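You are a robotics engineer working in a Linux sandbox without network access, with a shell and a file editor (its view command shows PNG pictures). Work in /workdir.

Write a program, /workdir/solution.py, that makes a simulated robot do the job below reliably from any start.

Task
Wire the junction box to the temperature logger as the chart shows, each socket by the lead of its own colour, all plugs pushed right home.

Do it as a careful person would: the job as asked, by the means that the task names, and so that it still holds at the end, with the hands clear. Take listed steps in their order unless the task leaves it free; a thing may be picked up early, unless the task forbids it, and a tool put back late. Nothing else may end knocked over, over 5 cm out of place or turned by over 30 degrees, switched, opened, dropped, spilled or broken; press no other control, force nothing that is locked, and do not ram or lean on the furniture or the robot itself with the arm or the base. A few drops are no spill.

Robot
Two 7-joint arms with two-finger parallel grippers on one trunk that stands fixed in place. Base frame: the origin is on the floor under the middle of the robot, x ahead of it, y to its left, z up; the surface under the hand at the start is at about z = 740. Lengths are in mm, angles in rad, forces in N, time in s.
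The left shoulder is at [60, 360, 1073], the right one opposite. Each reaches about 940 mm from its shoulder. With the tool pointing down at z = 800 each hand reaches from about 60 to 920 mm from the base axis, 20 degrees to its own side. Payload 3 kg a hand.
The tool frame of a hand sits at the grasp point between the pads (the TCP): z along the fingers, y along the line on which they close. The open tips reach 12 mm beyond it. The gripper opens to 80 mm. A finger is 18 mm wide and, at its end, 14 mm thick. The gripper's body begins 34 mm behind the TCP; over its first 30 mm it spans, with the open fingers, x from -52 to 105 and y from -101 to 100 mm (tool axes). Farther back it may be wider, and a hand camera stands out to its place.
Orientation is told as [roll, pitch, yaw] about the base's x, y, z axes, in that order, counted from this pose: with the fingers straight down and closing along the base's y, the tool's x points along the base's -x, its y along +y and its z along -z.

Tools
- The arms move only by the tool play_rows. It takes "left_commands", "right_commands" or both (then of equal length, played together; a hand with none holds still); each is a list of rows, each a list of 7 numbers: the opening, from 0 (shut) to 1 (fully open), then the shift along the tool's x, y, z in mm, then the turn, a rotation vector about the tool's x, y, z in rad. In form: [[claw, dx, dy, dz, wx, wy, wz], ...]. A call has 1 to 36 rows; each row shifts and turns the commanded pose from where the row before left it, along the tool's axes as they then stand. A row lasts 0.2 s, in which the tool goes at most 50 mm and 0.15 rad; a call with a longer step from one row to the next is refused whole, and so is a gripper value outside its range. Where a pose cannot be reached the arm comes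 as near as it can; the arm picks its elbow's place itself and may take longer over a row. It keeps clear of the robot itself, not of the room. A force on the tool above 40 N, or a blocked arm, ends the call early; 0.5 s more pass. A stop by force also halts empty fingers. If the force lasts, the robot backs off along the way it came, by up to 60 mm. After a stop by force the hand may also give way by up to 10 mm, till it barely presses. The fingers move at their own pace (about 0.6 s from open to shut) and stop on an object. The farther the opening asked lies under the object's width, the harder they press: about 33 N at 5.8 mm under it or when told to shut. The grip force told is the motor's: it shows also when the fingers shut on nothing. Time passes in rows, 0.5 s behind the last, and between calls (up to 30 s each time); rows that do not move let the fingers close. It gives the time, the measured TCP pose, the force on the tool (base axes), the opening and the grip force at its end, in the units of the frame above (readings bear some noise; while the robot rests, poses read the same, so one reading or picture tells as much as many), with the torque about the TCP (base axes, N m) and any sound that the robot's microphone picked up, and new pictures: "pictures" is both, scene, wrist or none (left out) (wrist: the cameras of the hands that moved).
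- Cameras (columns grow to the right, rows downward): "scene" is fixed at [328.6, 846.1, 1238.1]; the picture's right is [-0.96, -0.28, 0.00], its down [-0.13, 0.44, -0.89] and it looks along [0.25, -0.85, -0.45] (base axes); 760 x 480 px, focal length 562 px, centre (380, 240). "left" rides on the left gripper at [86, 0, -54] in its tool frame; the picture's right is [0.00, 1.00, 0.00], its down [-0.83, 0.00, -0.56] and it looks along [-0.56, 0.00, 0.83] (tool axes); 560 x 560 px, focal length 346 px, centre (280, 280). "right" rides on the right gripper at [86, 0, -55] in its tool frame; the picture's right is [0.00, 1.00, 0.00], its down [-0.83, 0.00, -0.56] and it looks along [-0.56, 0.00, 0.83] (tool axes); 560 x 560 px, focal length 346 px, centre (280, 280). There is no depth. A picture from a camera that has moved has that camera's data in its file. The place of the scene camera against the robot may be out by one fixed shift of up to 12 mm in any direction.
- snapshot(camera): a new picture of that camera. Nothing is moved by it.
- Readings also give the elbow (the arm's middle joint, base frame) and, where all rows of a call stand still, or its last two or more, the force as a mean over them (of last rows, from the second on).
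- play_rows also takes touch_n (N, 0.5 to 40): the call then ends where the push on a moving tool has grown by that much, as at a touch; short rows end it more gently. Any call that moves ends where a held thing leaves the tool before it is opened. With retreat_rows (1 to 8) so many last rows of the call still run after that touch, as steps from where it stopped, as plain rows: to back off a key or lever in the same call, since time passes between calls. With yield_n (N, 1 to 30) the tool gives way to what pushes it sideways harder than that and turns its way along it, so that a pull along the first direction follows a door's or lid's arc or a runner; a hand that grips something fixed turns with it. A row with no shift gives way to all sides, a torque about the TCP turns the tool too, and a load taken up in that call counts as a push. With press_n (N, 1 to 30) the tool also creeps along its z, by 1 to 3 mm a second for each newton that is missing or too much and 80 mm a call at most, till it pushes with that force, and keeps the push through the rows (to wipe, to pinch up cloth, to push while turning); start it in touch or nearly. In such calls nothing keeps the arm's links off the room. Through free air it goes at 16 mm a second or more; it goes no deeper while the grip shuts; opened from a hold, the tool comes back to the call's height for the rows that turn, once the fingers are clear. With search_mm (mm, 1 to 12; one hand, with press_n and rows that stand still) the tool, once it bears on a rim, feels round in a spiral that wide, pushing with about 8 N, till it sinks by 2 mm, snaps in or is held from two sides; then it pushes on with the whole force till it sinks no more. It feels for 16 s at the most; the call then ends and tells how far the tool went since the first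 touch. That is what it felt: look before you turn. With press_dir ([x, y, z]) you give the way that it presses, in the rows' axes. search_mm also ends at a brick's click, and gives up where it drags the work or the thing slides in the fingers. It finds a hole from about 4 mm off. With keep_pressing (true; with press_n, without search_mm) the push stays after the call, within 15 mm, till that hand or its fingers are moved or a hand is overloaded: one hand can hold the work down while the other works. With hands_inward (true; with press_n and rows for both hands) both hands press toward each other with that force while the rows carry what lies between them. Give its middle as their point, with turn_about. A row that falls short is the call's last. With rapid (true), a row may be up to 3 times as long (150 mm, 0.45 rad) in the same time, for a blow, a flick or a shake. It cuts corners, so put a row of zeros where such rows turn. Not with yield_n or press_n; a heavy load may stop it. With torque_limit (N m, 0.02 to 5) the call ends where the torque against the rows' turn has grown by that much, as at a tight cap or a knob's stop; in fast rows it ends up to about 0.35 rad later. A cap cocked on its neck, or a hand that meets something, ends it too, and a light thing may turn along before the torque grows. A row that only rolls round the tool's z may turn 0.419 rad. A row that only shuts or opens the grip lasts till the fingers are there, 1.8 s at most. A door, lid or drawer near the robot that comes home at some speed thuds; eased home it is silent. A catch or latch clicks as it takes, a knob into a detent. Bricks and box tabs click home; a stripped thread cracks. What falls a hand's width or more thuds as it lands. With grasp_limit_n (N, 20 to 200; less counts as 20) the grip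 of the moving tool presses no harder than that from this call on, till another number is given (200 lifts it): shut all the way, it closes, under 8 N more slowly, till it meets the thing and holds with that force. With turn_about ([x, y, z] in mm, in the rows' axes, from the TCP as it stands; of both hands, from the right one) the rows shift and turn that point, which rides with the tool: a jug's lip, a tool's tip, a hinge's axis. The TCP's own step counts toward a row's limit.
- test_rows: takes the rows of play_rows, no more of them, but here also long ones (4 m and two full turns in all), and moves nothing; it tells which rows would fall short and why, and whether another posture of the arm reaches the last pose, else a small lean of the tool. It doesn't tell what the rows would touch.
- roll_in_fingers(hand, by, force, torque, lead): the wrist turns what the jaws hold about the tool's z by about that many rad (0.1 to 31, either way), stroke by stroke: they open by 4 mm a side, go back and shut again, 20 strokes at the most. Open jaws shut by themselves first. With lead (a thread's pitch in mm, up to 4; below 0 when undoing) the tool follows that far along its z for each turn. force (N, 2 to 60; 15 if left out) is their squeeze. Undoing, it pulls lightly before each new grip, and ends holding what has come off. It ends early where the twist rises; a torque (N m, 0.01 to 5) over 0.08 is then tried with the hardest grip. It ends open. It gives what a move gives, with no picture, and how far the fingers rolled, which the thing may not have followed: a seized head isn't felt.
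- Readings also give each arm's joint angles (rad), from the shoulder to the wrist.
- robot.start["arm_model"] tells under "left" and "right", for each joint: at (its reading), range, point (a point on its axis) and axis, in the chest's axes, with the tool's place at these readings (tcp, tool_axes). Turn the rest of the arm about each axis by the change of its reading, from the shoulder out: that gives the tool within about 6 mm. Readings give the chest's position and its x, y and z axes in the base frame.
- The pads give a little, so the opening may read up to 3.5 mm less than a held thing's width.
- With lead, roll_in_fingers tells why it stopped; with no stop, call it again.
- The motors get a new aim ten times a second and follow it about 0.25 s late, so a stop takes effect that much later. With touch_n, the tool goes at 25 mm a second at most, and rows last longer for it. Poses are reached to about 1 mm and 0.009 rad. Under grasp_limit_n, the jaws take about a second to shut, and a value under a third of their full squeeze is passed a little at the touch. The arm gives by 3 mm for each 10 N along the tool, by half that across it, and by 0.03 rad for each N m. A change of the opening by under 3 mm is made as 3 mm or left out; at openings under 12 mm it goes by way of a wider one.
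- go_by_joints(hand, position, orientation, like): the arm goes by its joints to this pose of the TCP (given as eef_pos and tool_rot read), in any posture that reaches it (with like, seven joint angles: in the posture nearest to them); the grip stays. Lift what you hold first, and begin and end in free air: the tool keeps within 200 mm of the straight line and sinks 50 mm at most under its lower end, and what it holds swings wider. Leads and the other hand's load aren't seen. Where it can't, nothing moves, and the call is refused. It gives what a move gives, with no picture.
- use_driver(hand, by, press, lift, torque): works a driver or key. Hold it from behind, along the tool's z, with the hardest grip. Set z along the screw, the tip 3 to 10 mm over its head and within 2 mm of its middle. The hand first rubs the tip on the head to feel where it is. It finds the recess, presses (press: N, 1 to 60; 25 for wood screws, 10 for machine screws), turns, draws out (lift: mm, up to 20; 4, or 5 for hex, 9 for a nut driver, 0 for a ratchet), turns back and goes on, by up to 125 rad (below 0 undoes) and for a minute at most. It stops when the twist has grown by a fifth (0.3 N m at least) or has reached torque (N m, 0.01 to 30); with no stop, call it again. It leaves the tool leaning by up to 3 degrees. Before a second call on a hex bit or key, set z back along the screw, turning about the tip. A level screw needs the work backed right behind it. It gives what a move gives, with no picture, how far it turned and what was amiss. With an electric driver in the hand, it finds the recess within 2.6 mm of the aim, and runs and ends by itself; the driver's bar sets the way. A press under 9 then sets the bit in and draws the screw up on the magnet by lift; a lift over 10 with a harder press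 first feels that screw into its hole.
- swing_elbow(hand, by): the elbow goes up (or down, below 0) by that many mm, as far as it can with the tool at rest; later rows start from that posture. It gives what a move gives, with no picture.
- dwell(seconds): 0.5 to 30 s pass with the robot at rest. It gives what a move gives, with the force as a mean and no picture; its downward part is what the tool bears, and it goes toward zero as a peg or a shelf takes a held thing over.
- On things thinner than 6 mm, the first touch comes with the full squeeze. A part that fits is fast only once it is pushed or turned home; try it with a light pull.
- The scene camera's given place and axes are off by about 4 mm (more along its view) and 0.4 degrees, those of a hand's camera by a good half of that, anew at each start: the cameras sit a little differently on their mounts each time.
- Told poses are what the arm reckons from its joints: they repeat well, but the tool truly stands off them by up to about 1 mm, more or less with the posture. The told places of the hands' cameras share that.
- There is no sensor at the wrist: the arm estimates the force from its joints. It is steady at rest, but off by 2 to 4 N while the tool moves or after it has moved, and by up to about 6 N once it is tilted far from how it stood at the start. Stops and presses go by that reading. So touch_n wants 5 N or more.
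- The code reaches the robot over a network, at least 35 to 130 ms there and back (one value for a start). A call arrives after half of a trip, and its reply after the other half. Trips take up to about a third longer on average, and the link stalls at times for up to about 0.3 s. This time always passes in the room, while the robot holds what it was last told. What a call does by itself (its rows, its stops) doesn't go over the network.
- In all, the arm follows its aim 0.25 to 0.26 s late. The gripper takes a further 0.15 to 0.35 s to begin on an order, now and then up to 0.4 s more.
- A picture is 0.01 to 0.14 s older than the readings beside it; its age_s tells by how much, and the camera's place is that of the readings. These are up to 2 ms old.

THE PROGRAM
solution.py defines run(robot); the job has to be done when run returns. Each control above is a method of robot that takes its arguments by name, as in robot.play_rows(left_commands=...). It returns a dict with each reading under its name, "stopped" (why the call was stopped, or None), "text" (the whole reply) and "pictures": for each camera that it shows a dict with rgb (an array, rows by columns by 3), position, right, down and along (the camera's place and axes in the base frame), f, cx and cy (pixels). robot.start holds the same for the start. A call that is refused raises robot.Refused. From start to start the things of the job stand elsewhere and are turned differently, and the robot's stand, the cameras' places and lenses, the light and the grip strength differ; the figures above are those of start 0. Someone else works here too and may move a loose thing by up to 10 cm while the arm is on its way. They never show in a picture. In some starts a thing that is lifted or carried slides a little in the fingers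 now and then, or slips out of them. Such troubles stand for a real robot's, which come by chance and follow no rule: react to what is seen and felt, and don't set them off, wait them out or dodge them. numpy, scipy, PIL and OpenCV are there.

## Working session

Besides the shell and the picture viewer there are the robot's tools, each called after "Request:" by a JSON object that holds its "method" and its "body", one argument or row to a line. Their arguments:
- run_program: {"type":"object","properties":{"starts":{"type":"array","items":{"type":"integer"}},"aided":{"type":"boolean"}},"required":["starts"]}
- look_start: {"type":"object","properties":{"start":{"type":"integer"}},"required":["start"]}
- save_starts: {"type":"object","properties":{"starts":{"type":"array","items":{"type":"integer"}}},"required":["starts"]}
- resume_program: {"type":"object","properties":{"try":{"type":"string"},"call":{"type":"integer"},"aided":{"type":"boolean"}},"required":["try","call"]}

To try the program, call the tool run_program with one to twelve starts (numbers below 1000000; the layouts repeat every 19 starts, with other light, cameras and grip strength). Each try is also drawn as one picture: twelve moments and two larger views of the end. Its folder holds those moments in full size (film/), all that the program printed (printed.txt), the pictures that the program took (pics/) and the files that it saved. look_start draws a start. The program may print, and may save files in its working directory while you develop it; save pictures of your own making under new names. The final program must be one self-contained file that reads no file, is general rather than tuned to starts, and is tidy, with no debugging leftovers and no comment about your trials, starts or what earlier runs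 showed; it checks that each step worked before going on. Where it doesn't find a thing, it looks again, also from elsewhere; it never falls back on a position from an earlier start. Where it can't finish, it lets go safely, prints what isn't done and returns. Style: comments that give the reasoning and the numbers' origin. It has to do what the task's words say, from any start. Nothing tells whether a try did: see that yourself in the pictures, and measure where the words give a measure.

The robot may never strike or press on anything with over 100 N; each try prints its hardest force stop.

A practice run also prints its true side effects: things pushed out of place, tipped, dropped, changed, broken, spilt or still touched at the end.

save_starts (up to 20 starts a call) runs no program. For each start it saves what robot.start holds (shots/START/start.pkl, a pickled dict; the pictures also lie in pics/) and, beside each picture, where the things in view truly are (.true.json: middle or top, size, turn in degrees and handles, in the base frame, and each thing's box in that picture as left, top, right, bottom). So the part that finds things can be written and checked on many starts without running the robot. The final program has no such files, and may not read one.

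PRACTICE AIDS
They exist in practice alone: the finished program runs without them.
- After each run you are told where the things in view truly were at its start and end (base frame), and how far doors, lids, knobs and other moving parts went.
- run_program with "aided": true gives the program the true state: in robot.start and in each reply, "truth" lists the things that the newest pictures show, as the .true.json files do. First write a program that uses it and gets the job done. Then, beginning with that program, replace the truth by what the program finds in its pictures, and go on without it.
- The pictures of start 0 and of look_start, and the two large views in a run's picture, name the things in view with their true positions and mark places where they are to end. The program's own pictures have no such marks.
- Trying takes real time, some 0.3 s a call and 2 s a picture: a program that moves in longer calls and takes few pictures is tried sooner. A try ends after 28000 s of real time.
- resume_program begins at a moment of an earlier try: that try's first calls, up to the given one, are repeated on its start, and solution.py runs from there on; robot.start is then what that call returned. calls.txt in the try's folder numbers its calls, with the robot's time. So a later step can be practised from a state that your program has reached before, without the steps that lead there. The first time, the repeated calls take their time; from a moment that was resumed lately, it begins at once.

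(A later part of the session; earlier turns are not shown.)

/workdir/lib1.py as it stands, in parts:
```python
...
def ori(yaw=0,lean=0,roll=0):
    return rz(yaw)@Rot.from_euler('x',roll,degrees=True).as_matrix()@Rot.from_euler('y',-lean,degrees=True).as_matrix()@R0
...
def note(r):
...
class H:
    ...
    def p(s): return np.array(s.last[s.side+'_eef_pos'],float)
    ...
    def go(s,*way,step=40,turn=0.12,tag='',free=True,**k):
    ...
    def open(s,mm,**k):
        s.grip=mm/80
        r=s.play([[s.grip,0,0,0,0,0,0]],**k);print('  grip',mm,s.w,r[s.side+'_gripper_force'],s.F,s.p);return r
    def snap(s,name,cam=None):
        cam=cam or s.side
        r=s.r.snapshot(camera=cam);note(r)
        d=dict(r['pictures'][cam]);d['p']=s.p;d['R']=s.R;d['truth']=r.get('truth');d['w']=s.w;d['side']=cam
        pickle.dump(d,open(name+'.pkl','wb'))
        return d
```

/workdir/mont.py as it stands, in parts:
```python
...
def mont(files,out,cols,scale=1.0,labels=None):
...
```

```bash
cd /workdir; ls; cat lib1.py; cat e3.py; cat vis0.py; cat pk.py; cat mont.py
```

```text
e1.py
e2.py
e3.py
e4.py
lib0.py
lib1.py
mont.py
pics
pk.py
runs
shots
solution.py
start0
v
vis0.py
import numpy as np, pickle, json
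from scipy.spatial.transform import Rotation as Rot
np.set_printoptions(precision=2,suppress=True,linewidth=200)
R0=np.diag([-1.,1.,-1.])
Z=np.array([0,0,1.])
def rpy2R(rpy): return Rot.from_euler('xyz',rpy).as_matrix()@R0
def rz(a): return Rot.from_euler('z',a,degrees=True).as_matrix()
def ori(yaw=0,lean=0,roll=0):
    return rz(yaw)@Rot.from_euler('x',roll,degrees=True).as_matrix()@Rot.from_euler('y',-lean,degrees=True).as_matrix()@R0
TR={}
def note(r):
    t=r.get('truth')
    if not t: return
    seen={}
    for x in t: seen.setdefault(x['name'],[]).append(x)
    for n,v in seen.items():
        if 'plug' in n and len(v)==1 and n in TR and len(TR[n])==2:
            k=int(np.argmin([np.linalg.norm(np.array(o['centre'])-v[0]['centre']) for o in TR[n]]));TR[n][k]=v[0]
        else: TR[n]=v
class H:
    def __init__(s,robot,side):
        s.r=robot;s.side=side;s.last=robot.start;s.grip=min(1.0,robot.start[side+'_grip_width']/80)
        s.cp,s.cR,s.n=s.p,s.R,1
        s.sh=np.array([60,360 if side=='left' else -360,1073.])
    @property
    def p(s): return np.array(s.last[s.side+'_eef_pos'],float)
    @property
    def R(s): return rpy2R(s.last[s.side+'_tool_rot'])
    @property
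    def F(s): return np.array(s.last[s.side+'_ft_force'],float)
    @property
    def w(s): return s.last[s.side+'_grip_width']
    def stretch(s,p,R):
        d=p-207*R[:,2]-s.sh;a=d@R[:,2]
        return np.hypot(a,np.sqrt(d@d-a*a)-88)
    def play(s,rows,**k):
        s.last=s.r.play_rows(**{s.side+'_commands':[[float(v) for v in r] for r in rows]},**k)
        return s.last
    def go(s,*way,step=40,turn=0.12,tag='',free=True,**k):
        rows=[];p0,Rc=s.cp,s.cR
        for p,R in way:
            p=np.array(p,float);R=Rc if R is None else R
            rv=Rot.from_matrix(Rc.T@R).as_rotvec()
            n=int(max(1,np.ceil(np.linalg.norm(p-p0)/step),np.ceil(np.linalg.norm(rv)/turn)))
            for i in range(n):
                rows.append([s.grip,*(Rc.T@(p-p0)/n),*(rv/n)])
                Rc=Rc@Rot.from_rotvec(rv/n).as_matrix()
            p0=p
        while rows:
            r=s.play(rows[:36],**k);rows=rows[36:]
            if r['stopped']:break
        s.cp,s.cR=p,R
        if r['stopped']: s.cp,s.n=s.p,1
        elif free:
            s.n+=1
            s.cp=s.cp+(s.p-s.cp)/min(s.n,8)
            s.cR=Rot.from_rotvec(Rot.from_matrix(s.R@s.cR.T).as_rotvec()/min(s.n,8)).as_matrix()@s.cR
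        extra=[l for l in r['text'].split('\n') if not l.startswith(('left','right','time_s','chest','stopped in'))]
        print(' ',tag,s.side,'goal',p,'err',s.p-p,'rot',np.degrees(Rot.from_matrix(s.R@R.T).as_rotvec()),'F',s.F,'w',s.w,'str %.0f'%s.stretch(p,R),'t',r['time_s'],(r['stopped'] or '')[:70],extra or '')
        return r
    def open(s,mm,**k):
        s.grip=mm/80
        r=s.play([[s.grip,0,0,0,0,0,0]],**k);print('  grip',mm,s.w,r[s.side+'_gripper_force'],s.F,s.p);return r
    def snap(s,name,cam=None):
        cam=cam or s.side
        r=s.r.snapshot(camera=cam);note(r)
        d=dict(r['pictures'][cam]);d['p']=s.p;d['R']=s.R;d['truth']=r.get('truth');d['w']=s.w;d['side']=cam
        pickle.dump(d,open(name+'.pkl','wb'))
        return d
def plug(c,end):
    t=TR[c+' probe plug'][end]
    yaw=(t['yaw']+90+180)%360-180
    return np.array(t['centre'])-2.5*rz(yaw)[:,0],yaw,t
def box(n):
    t=TR[n][0];return np.array(t['centre']),t['yaw']+90
def sock(n,k,N):
    c,yaw=box(n);p=c+rz(yaw)@[-45,((N-1)/2-k)*55,0];p[2]=775;return p,yaw
J=['green','pink','orange','purple','black'];CH=dict(green=2,pink=1,orange=4,purple=3,black=6)
def park(h):
    sg=1 if h.side=='left' else -1
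    h.go((np.r_[h.cp[:2],900],None),([480,sg*480,950],ori()),tag='park')
def pick(h,c,end,lean,name):
    p,yaw,t=plug(c,end)
    s,by=sock('junction box',0,5);d=(s-p)@rz(by)[:,0]
    roll=0
    if abs(np.sin(np.radians(yaw-by)))>0.7 and d<112:
        for roll in np.arange(0,15,0.5):
            r=np.radians(roll)
            if (46-(2 if lean else 0))/np.cos(r)+(d+30)*np.tan(r)>59.2:break
        roll*=-np.sign(yaw-by)
    R=ori(yaw,lean,roll)
    h.grip=32/80
    def g(p):
        q=p-2.5*rz(yaw)[:,0]
        low=max((R@[sx*9,sy*30,12])[2]*-1 for sx in(-1,1) for sy in(-1,1))
        q[2]=756.5;return q+(-R[:,2])*(750+low-756.5)/-R[2,2]
    h.go((np.r_[h.cp[:2],max(h.cp[2],840)],None),(g(p)+[0,0,70],R),tag='over');h.snap(name+'_over')
    p,yaw,t=plug(c,end);R=ori(yaw,lean,roll)
    h.go((g(p)+[0,0,22],R),tag='hover');h.snap(name+'_hover')
    p,yaw,t=plug(c,end);print('  plug',t['centre'],t['yaw'],t['tilt'],'roll',roll,'d',d);R=ori(yaw,lean,roll)
    h.go((g(p)+[0,0,3],R),step=8,tag='down')
    h.go((g(p)-[0,0,4],R),step=1,touch_n=5,tag='touch',free=False)
    h.open(0)
    h.go((np.r_[h.cp[:2],h.cp[2]+33],None),step=10,tag='lift');h.snap(name+'_lift')
    p,yaw,t=plug(c,end);print('  held',t,h.R.T@(p-h.p))
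def held(h,c,end):
    p,yaw,t=plug(c,end);return h.R.T@(p-h.p)
def insert(h,c,end,target,lean,name):
    s,by=target();R=ori(by,lean);ex=rz(by)[:,0]
    off=held(h,c,end)
    h.go((s-ex*(31.75+25)+[0,0,18]-R@off,R),step=20,tag='carry');h.snap(name+'_carry')
    s,by=target();off=(off+held(h,c,end))/2
    h.go((s-ex*(31.75+12)-R@off,R),step=10,tag='pre');h.snap(name+'_pre')
    off=(2*off+held(h,c,end))/3;print('  held',plug(c,end)[2],off)
    h.go((s-ex*(31.75+2)-R@off,R),step=10,tag='mouth')
    for d in (5,10,14,17,20,23):
        h.go((s-ex*(31.75-d)-R@off,R),step=2,tag='push%d'%d,free=False)
        if np.linalg.norm(h.F)>28:break
    h.snap(name+'_in')
    h.go((h.p,R),tag='relax',free=False)
    h.open(33)
    h.go((h.cp+[0,0,45]-10*ex,None),step=15,tag='up');h.snap(name+'_done')
    print('  END',plug(c,end)[2],'home',s-14*ex)
def run(robot):
    note(robot.start)
    L=H(robot,'left');Rr=H(robot,'right')
    for h,ys in ((Rr,(-150,)),(L,(330,))):
        for y in ys: h.go(([560,y,960],ori()));h.snap('survey_'+h.side)
    park(Rr);L.go(([640,100,1000],ori(0,25)));L.snap('chart');park(L)
    for c in ('pink','black','green','purple','orange'):
        for end in (1,0):
            name=c+str(end);print(name)
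            target=(lambda:sock('junction box',J.index(c),5)) if end==0 else (lambda:sock('temperature logger',CH[c]-1,6))
            h=(L,Rr)[end]
            for lean in (0,8,14):
                if h.stretch(target()[0]+[-20,0,7],ori(0,lean))<690:break
            pick(h,c,end,lean,name)
            if h.w<15: print('LOST');park(h);continue
            insert(h,c,end,target,lean,name)
            park(h)
        L.snap('scene_'+c,'scene')
import numpy as np, cv2, pickle
from PIL import Image, ImageDraw
def proj(c,P):
    d=np.asarray(P,float)-c['position']
    z=d@c['along']
    return np.stack([c['cx']+c['f']*(d@c['right'])/z,c['cy']+c['f']*(d@c['down'])/z],-1)
def rect(c,o,u,v,ur,vr,res):
    a=np.arange(ur[0],ur[1],res);b=np.arange(vr[0],vr[1],res)
    P=np.array(o,float)+a[None,:,None]*np.array(u,float)+b[:,None,None]*np.array(v,float)
    q=(proj(c,P)-0.5).astype(np.float32)
    return cv2.remap(np.ascontiguousarray(c['rgb']),q[...,0],q[...,1],cv2.INTER_CUBIC)
def grid(im,ur,vr,res,step=5):
    I=Image.fromarray(im);d=ImageDraw.Draw(I)
    for u in range(int(np.ceil(ur[0]/step))*step,int(ur[1]),step):
        x=(u-ur[0])/res; d.line([x,0,x,8],fill=(255,255,0)); 
        if u%(2*step)==0:d.text((x+1,9),str(u),fill=(255,255,0))
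    for v in range(int(np.ceil(vr[0]/step))*step,int(vr[1]),step):
        y=(v-vr[0])/res; d.line([0,y,8,y],fill=(255,255,0))
        if v%(2*step)==0:d.text((9,y-5),str(v),fill=(255,255,0))
    return I
import sys,pickle,mont
from PIL import Image
D=sys.argv[1];cols=int(sys.argv[2]);sc=float(sys.argv[3]);names=sys.argv[4:]
mont.mont([Image.fromarray(pickle.load(open(f'{D}/{n}.pkl','rb'))['rgb']) for n in names],'v/a.png',cols,sc,names)
import sys
from PIL import Image, ImageDraw
def mont(files,out,cols,scale=1.0,labels=None):
    ims=[Image.open(f).convert('RGB') if isinstance(f,str) else f for f in files]
    w=max(i.width for i in ims);h=max(i.height for i in ims)
    w=int(w*scale);h=int(h*scale)
    rows=(len(ims)+cols-1)//cols
    M=Image.new('RGB',(w*cols,h*rows))
    for k,i in enumerate(ims):
        i=i.resize((int(i.width*scale),int(i.height*scale)),Image.LANCZOS)
        d=ImageDraw.Draw(i); d.text((3,3),str(labels[k] if labels else (files[k] if isinstance(files[k],str) else k))[-40:],fill=(255,0,0))
        M.paste(i,(k%cols*w,k//cols*h))
    M.save(out)
if __name__=='__main__':
    mont(sys.argv[4:],sys.argv[1],int(sys.argv[2]),float(sys.argv[3]))
```

```bash
cd /workdir; cat e4.py; ls runs runs/005_start8 runs/004_start15 | head -150
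```

```text
def run(robot):
    note(robot.start)
    L=H(robot,'left');Rr=H(robot,'right')
    pk=[t for t in TR['pink probe plug']]
    a=np.array(pk[0]['centre']);fx=a[0]+43;y0=a[1]-346
    Rr.go(([fx-119,y0-130,956],ori()));Rr.snap('survey_right')
    L.go(([fx-119,y0+300,956],ori()));L.snap('survey_left')
    Rr.grip=0.4
    Rr.go(([fx-81,y0-191,800],ori(-90)));Rr.snap('hover_black')
    Rr.go(([fx-60,y0-244,800],ori(0)));Rr.snap('near_ch6')
    Rr.go(([480,-480,950],ori()))
    L.go(([fx-60,y0+75,1010],ori(0,30)));L.snap('chart')
    L.grip=0.4
    L.go(([fx-60,y0+165,800],ori(0)));L.snap('near_black')
    L.go(([fx-60,y0+330,800],ori(0)));L.snap('near_pink')
    L.go(([fx-43,y0+341,800],ori(90,0,-10)));L.snap('hover_pink')
    L.go(([fx-119,y0+341,830],ori(90)));L.snap('hover_green')
    print({k:v for k,v in TR.items() if 'lead' not in k or 'kit' in k})
runs:
002_start17
003_start17
004_start15
005_start0
005_start1
005_start10
005_start11
005_start12
005_start2
005_start3
005_start5
005_start6
005_start7
005_start8
005_start9

runs/004_start15:
black0_carry.pkl
black0_done.pkl
black0_hover.pkl
black0_in.pkl
black0_lift.pkl
black0_over.pkl
black0_pre.pkl
black1_hover.pkl
black1_lift.pkl
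black1_over.pkl
calls.txt
chart.pkl
film
film.png
green0_hover.pkl
green0_lift.pkl
green0_over.pkl
green1_carry.pkl
green1_done.pkl
green1_hover.pkl
green1_in.pkl
green1_lift.pkl
green1_over.pkl
green1_pre.pkl
orange0_carry.pkl
orange0_done.pkl
orange0_hover.pkl
orange0_in.pkl
orange0_lift.pkl
orange0_over.pkl
orange0_pre.pkl
orange1_carry.pkl
orange1_done.pkl
orange1_hover.pkl
orange1_in.pkl
orange1_lift.pkl
orange1_over.pkl
orange1_pre.pkl
pics
pink0_carry.pkl
pink0_done.pkl
pink0_hover.pkl
pink0_in.pkl
pink0_lift.pkl
pink0_over.pkl
pink0_pre.pkl
pink1_carry.pkl
pink1_done.pkl
pink1_hover.pkl
pink1_in.pkl
pink1_lift.pkl
pink1_over.pkl
pink1_pre.pkl
printed.txt
purple0_carry.pkl
purple0_done.pkl
purple0_hover.pkl
purple0_in.pkl
purple0_lift.pkl
purple0_over.pkl
purple0_pre.pkl
purple1_carry.pkl
purple1_done.pkl
purple1_hover.pkl
purple1_in.pkl
purple1_lift.pkl
purple1_over.pkl
purple1_pre.pkl
scene_black.pkl
scene_green.pkl
scene_orange.pkl
scene_pink.pkl
scene_purple.pkl
solution.py
survey_left.pkl
survey_right.pkl

runs/005_start8:
calls.txt
chart.pkl
film
film.png
hover_black.pkl
hover_green.pkl
hover_pink.pkl
near_black.pkl
near_ch6.pkl
near_pink.pkl
pics
printed.txt
solution.py
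survey_left.pkl
survey_right.pkl
```

```bash
cd /workdir; python3 pk.py runs/005_start8 3 1.0 survey_right survey_left hover_black near_ch6 chart near_black near_pink hover_pink hover_green
```

```text
(no output)
```

View /workdir/v/a.png

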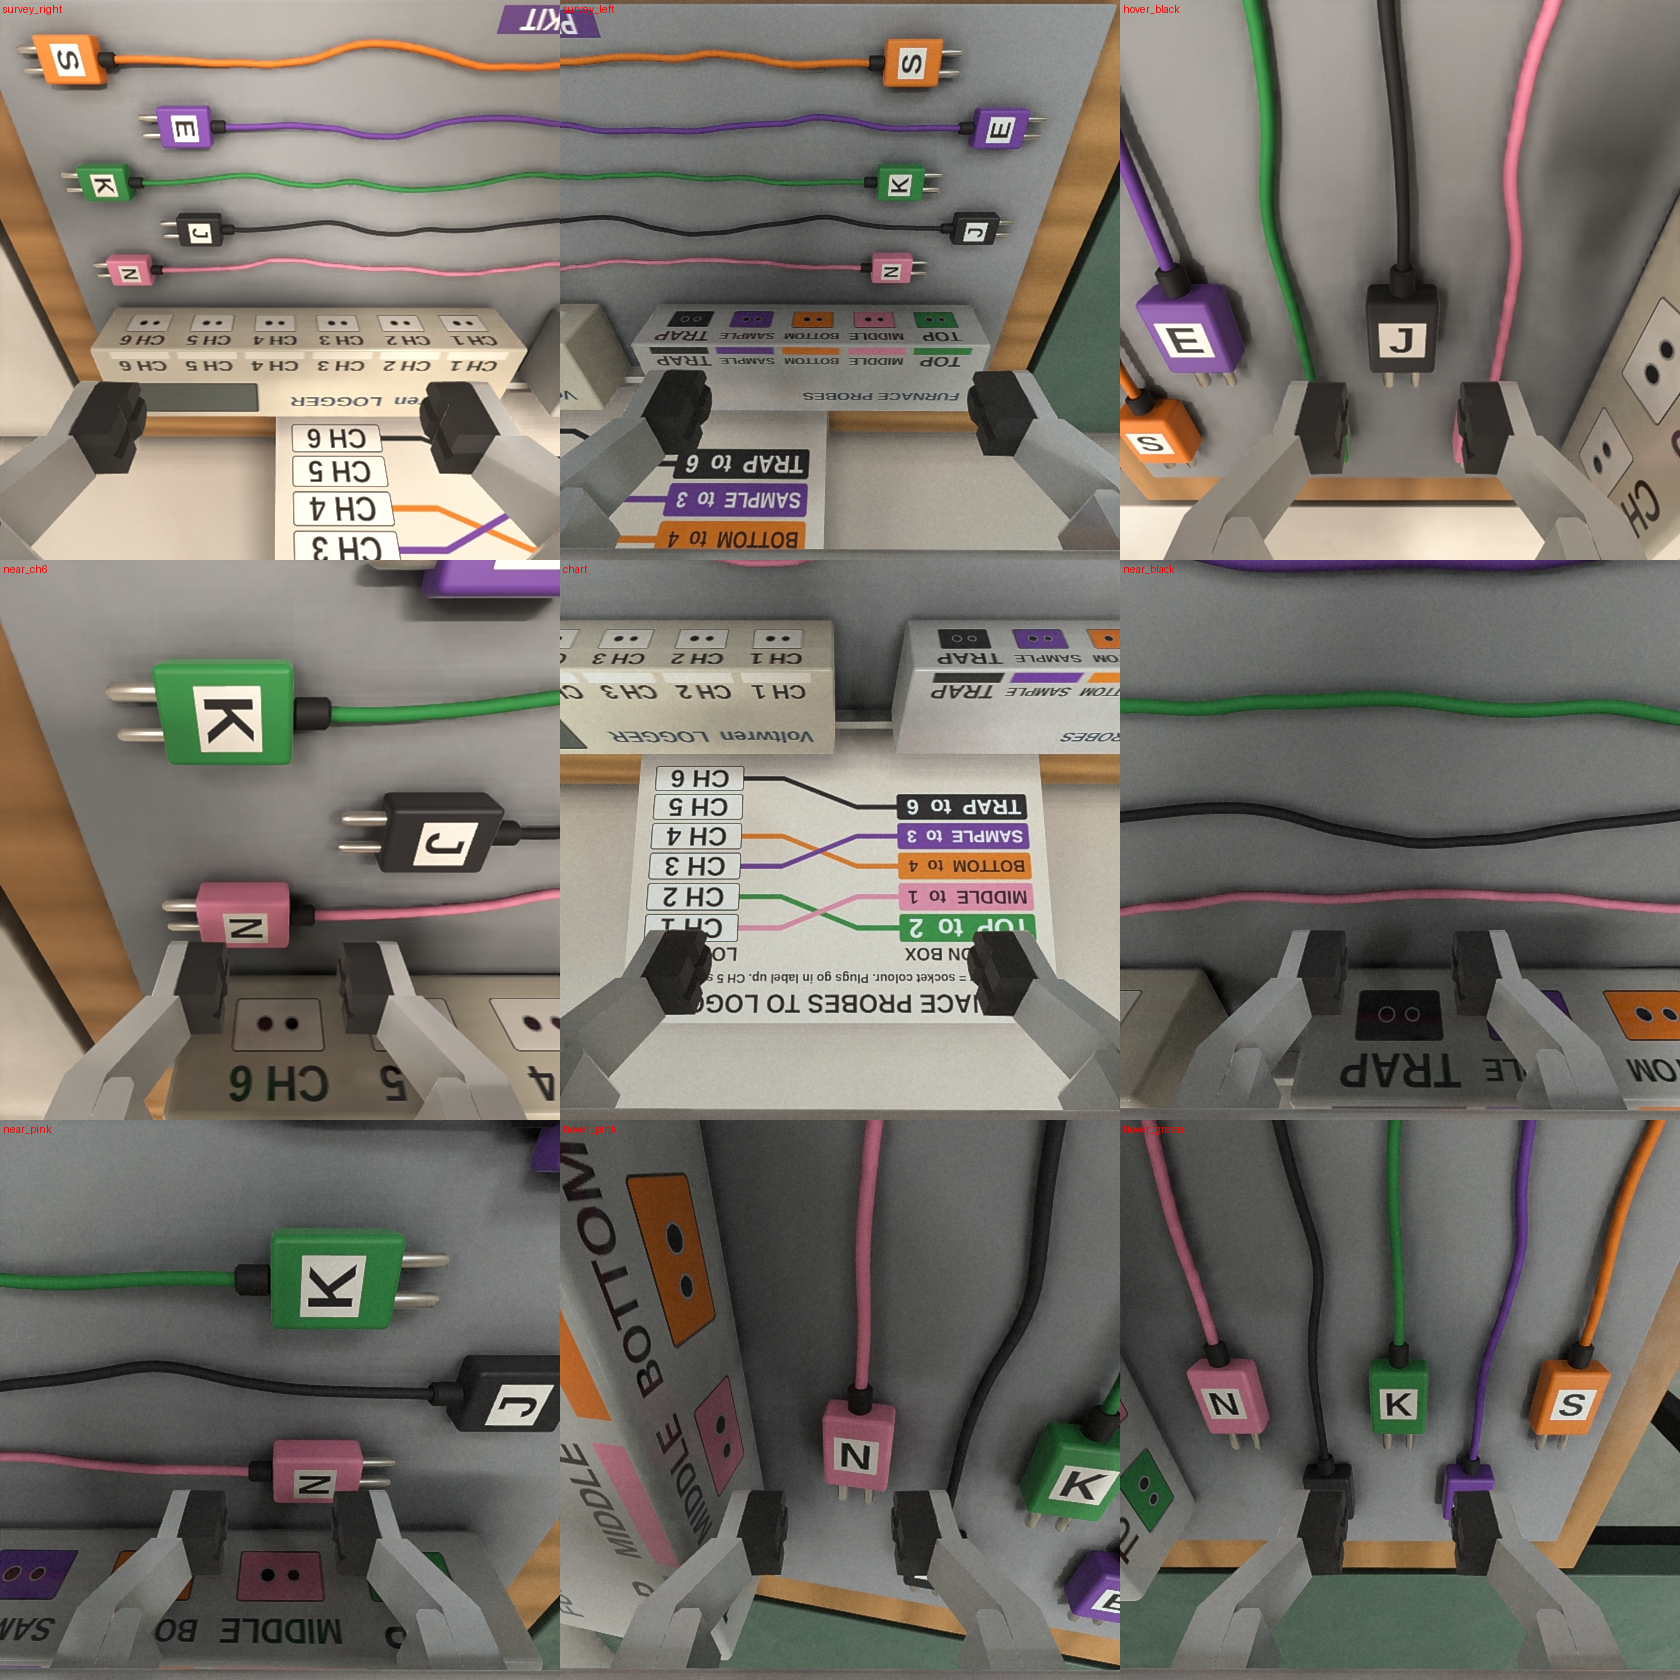

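```bash
cd /workdir; cat > e5.py <<'EOF'
def run(robot):
    note(robot.start)
    L=H(robot,'left');Rr=H(robot,'right')
    L.go(([600,250,900],ori()));L.snap('s')
    L.grip=0.4
    out=[]
    def probe(d,yaw,lean=0,roll=0):
        R=ori(yaw,lean,roll)
        L.cp,L.cR=L.p,L.R
        L.go((np.r_[L.cp[:2],795],None),([707-d,250,795],R),([707-d,250,782],R))
        r=L.go(([707-d,250,761],R),step=1.5,touch_n=5,free=False)
        out.append((d,yaw,lean,round(707-L.p[0],1),round(L.p[2],1),bool(r['stopped'])))
    for d in (13,17,21,25,29,33,38,44,50,56): probe(d,0)
    for d in (25,33,42): probe(d,0,10)
    L.snap('side','scene')
    for d in (60,81,88,94,100,106): probe(d,90)
    for d in (70,85,100,110): probe(d,-180+1e-3) if False else None
    L.go((np.r_[L.cp[:2],900],None),([500,450,900],ori()))
    print('.'*2000)
    for o in out: print(o)
EOF
cat lib1.py e5.py > solution.py; python3 - <<'EOF'
import pickle,numpy as np
s=pickle.load(open('/workdir/shots/9/start.pkl','rb'))
print(s.keys());print(s['arm_model']['left'])
EOF
```

```text
dict_keys(['stopped', 'text', 'time_s', 'left_eef_pos', 'left_tool_rot', 'left_ft_force', 'left_moment', 'left_grip_width', 'left_gripper_force', 'left_joint angles', 'left_elbow', 'right_eef_pos', 'right_tool_rot', 'right_ft_force', 'right_moment', 'right_grip_width', 'right_gripper_force', 'right_joint angles', 'right_elbow', 'chest position', 'chest axes', 'pictures', 'arm_model'])
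{'at': [0.1199, 0.02269, 0.06039, 2.12476, -0.00209, 0.99362, 0.18117], 'range': [[-2.86234, 2.86234], [-1.72788, 1.72788], [-2.86234, 2.86234], [0.10472, 3.03687], [-2.86234, 2.86234], [-0.57596, 3.12414], [-3.64774, 2.07694]], 'point': [[60.0, 360.0, 0.0], [60.0, 360.0, 0.0], [67.1, 359.1, 315.9], [148.3, 344.4, 314.0], [509.2, 278.4, 173.8], [509.2, 278.4, 173.8], [595.8, 262.6, 66.9]], 'axis': [[0.0, 0.0, -1.0], [0.1195, 0.9928, 0.0], [-0.0225, 0.0027, -0.9997], [0.1792, 0.9838, -0.0014], [-0.8246, 0.151, 0.5452], [0.1803, 0.9836, 0.0003], [-0.0005, -0.0002, 1.0]], 'slides': [False, False, False, False, False, False, False], 'tcp': [595.8, 262.6, -33.1], 'tool_axes': [[-1.0, 0.0001, -0.0005], [0.0001, 1.0, 0.0002], [0.0005, 0.0002, -1.0]]}
```

Request:
{"method": "run_program", "body": {
  "starts": [9],
  "aided": true
}}

```text
start 9: the program ran to its end; ended at 91 s after 42 calls; force stops 0; side effects: none; picture: runs/006_start9/film.png
truly, at the start (base frame, mm): green probe lead middle [588.0, 43.0, 753.0]; green probe plug middle [588.0, 346.0, 756.0], turned 0.0 degrees; green probe plug middle [588.0, -260.0, 756.0], turned -180.0 degrees; pink probe lead middle [663.0, 43.0, 753.0]; pink probe plug middle [664.0, 346.0, 756.0], turned 0.0 degrees; pink probe plug middle [664.0, -260.0, 756.0], turned -180.0 degrees; orange probe lead middle [511.0, 43.0, 753.0]; orange probe plug middle [512.0, 346.0, 756.0], turned 0.0 degrees; orange probe plug middle [512.0, -260.0, 756.0], turned -180.0 degrees; purple probe lead middle [550.0, 107.0, 753.0]; purple probe plug middle [550.0, 410.0, 756.0], turned 0.0 degrees; purple probe plug middle [550.0, -196.0, 756.0], turned -180.0 degrees; black probe lead middle [626.0, 107.0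, 753.0]; black probe plug middle [626.0, 410.0, 756.0], turned 0.0 degrees; black probe plug middle [626.0, -196.0, 756.0], turned -180.0 degrees; junction box middle [752.0, 275.0, 779.0], turned -90.0 degrees
truly, at the end (base frame, mm): green probe lead middle [588.0, 43.0, 753.0]; green probe plug middle [588.0, 346.0, 756.0], turned 0.0 degrees; green probe plug middle [588.0, -260.0, 756.0], turned -180.0 degrees; pink probe lead middle [663.0, 43.0, 753.0]; pink probe plug middle [664.0, 346.0, 756.0], turned -1.0 degrees; pink probe plug middle [664.0, -260.0, 756.0], turned -180.0 degrees; orange probe lead middle [511.0, 43.0, 753.0]; orange probe plug middle [512.0, 346.0, 756.0], turned 0.0 degrees; orange probe plug middle [512.0, -260.0, 756.0], turned -180.0 degrees; purple probe lead middle [550.0, 107.0, 753.0]; purple probe plug middle [550.0, 410.0, 756.0], turned 0.0 degrees; purple probe plug middle [550.0, -196.0, 756.0], turned -180.0 degrees; black probe lead middle [626.0, 107.0, 753.0]; black probe plug middle [626.0, 410.0, 756.0], turned 0.0 degrees; black probe plug middle [626.0, -196.0, 756.0], turned -180.0 degrees; junction box middle [752.0, 275.0, 779.0], turned -90.0 degrees
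..................................................................................................................................................................................................................................................................................................................................................................................................................................................................................................................................................................................................................................................................................................................................................................................................................................................................................................................................................................................................................................................................................................................................................................................................................................................................................................................................................................................................................................................................................................................
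(13, 0, 0, np.float64(13.1), np.float64(773.9), True)
(17, 0, 0, np.float64(16.3), np.float64(772.5), True)
(21, 0, 0, np.float64(21.8), np.float64(763.3), True)
(25, 0, 0, np.float64(24.0), np.float64(762.9), False)
(29, 0, 0, np.float64(30.0), np.float64(763.3), True)
(33, 0, 0, np.float64(32.2), np.float64(766.2), True)
(38, 0, 0, np.float64(38.4), np.float64(766.4), True)
(44, 0, 0, np.float64(44.2), np.float64(766.3), True)
(50, 0, 0, np.float64(49.3), np.float64(766.3), True)
(56, 0, 0, np.float64(56.5), np.float64(765.4), True)
(25, 0, 10, np.float64(24.8), np.float64(763.7), True)
(33, 0, 10, np.float64(33.3), np.float64(764.0), False)
(42, 0, 10, np.float64(42.3), np.float64(767.4), True)
(60, 90, 0, np.float64(59.8), np.float64(773.9), True)
(81, 90, 0, np.float64(80.5), np.float64(774.6), True)
(88, 90, 0, np.float64(88.2), np.float64(773.3), True)
(94, 90, 0, np.float64(94.4), np.float64(772.6), True)
(100, 90, 0, np.float64(100.0), np.float64(766.7), True)
(106, 90, 0, np.float64(105.5), np.float64(766.5), True)
```

```bash
cd /workdir; python3 pk.py runs/004_start15 3 1.0 green1_carry green1_pre green1_done purple0_carry purple0_pre purple0_done
```

```text
(no output)
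```

View /workdir/v/a.png

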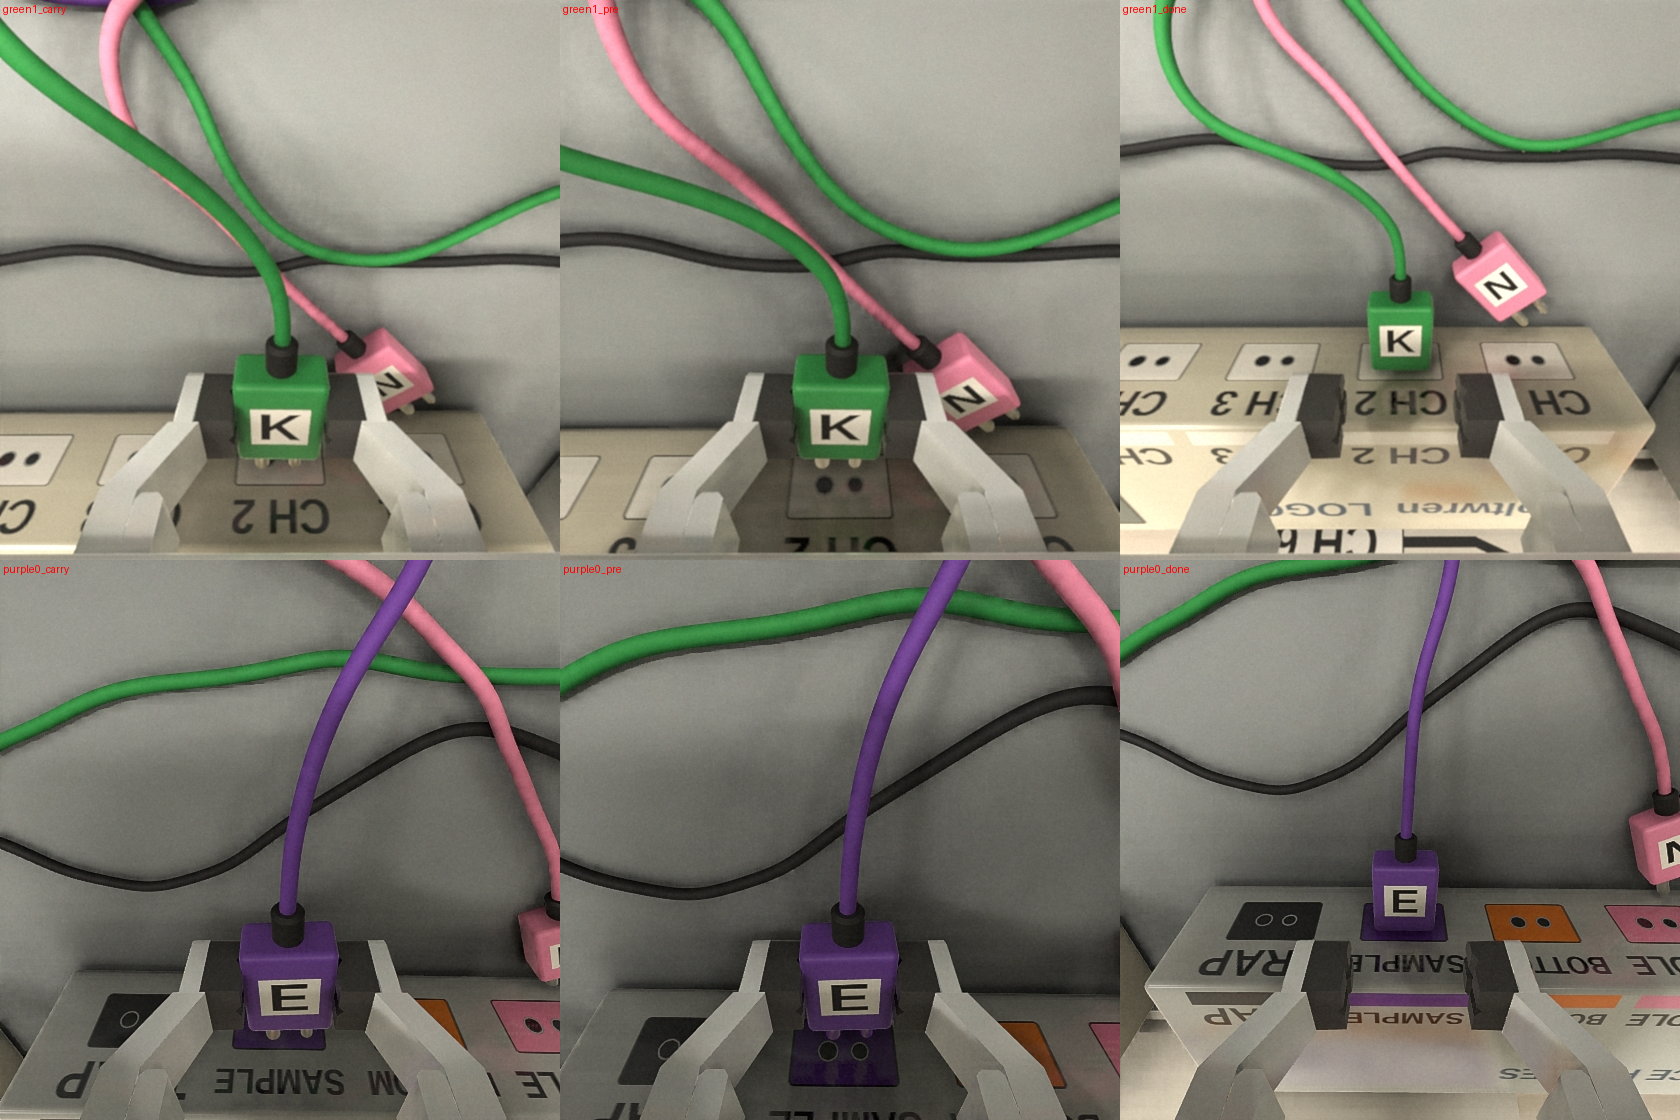

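```bash
cd /workdir; python3 - <<'EOF'
import pickle,mont,numpy as np,cv2
from PIL import Image
ims=[];lab=[]
for f in ['004_start15/green1_pre','004_start15/purple0_pre','004_start15/black0_pre','004_start15/orange0_pre','004_start15/pink0_pre','004_start15/orange1_pre']:
    c=pickle.load(open(f'runs/{f}.pkl','rb'));a=c['rgb'][390:540,205:355].astype(float)
    a=np.clip(a*255/np.percentile(a,99.5),0,255).astype(np.uint8)
    ims.append(Image.fromarray(cv2.resize(a,None,fx=4,fy=4,interpolation=cv2.INTER_NEAREST)));lab.append(f)
mont.mont(ims,'v/a.png',3,1.0,lab)
EOF
```

```text
(no output)
```

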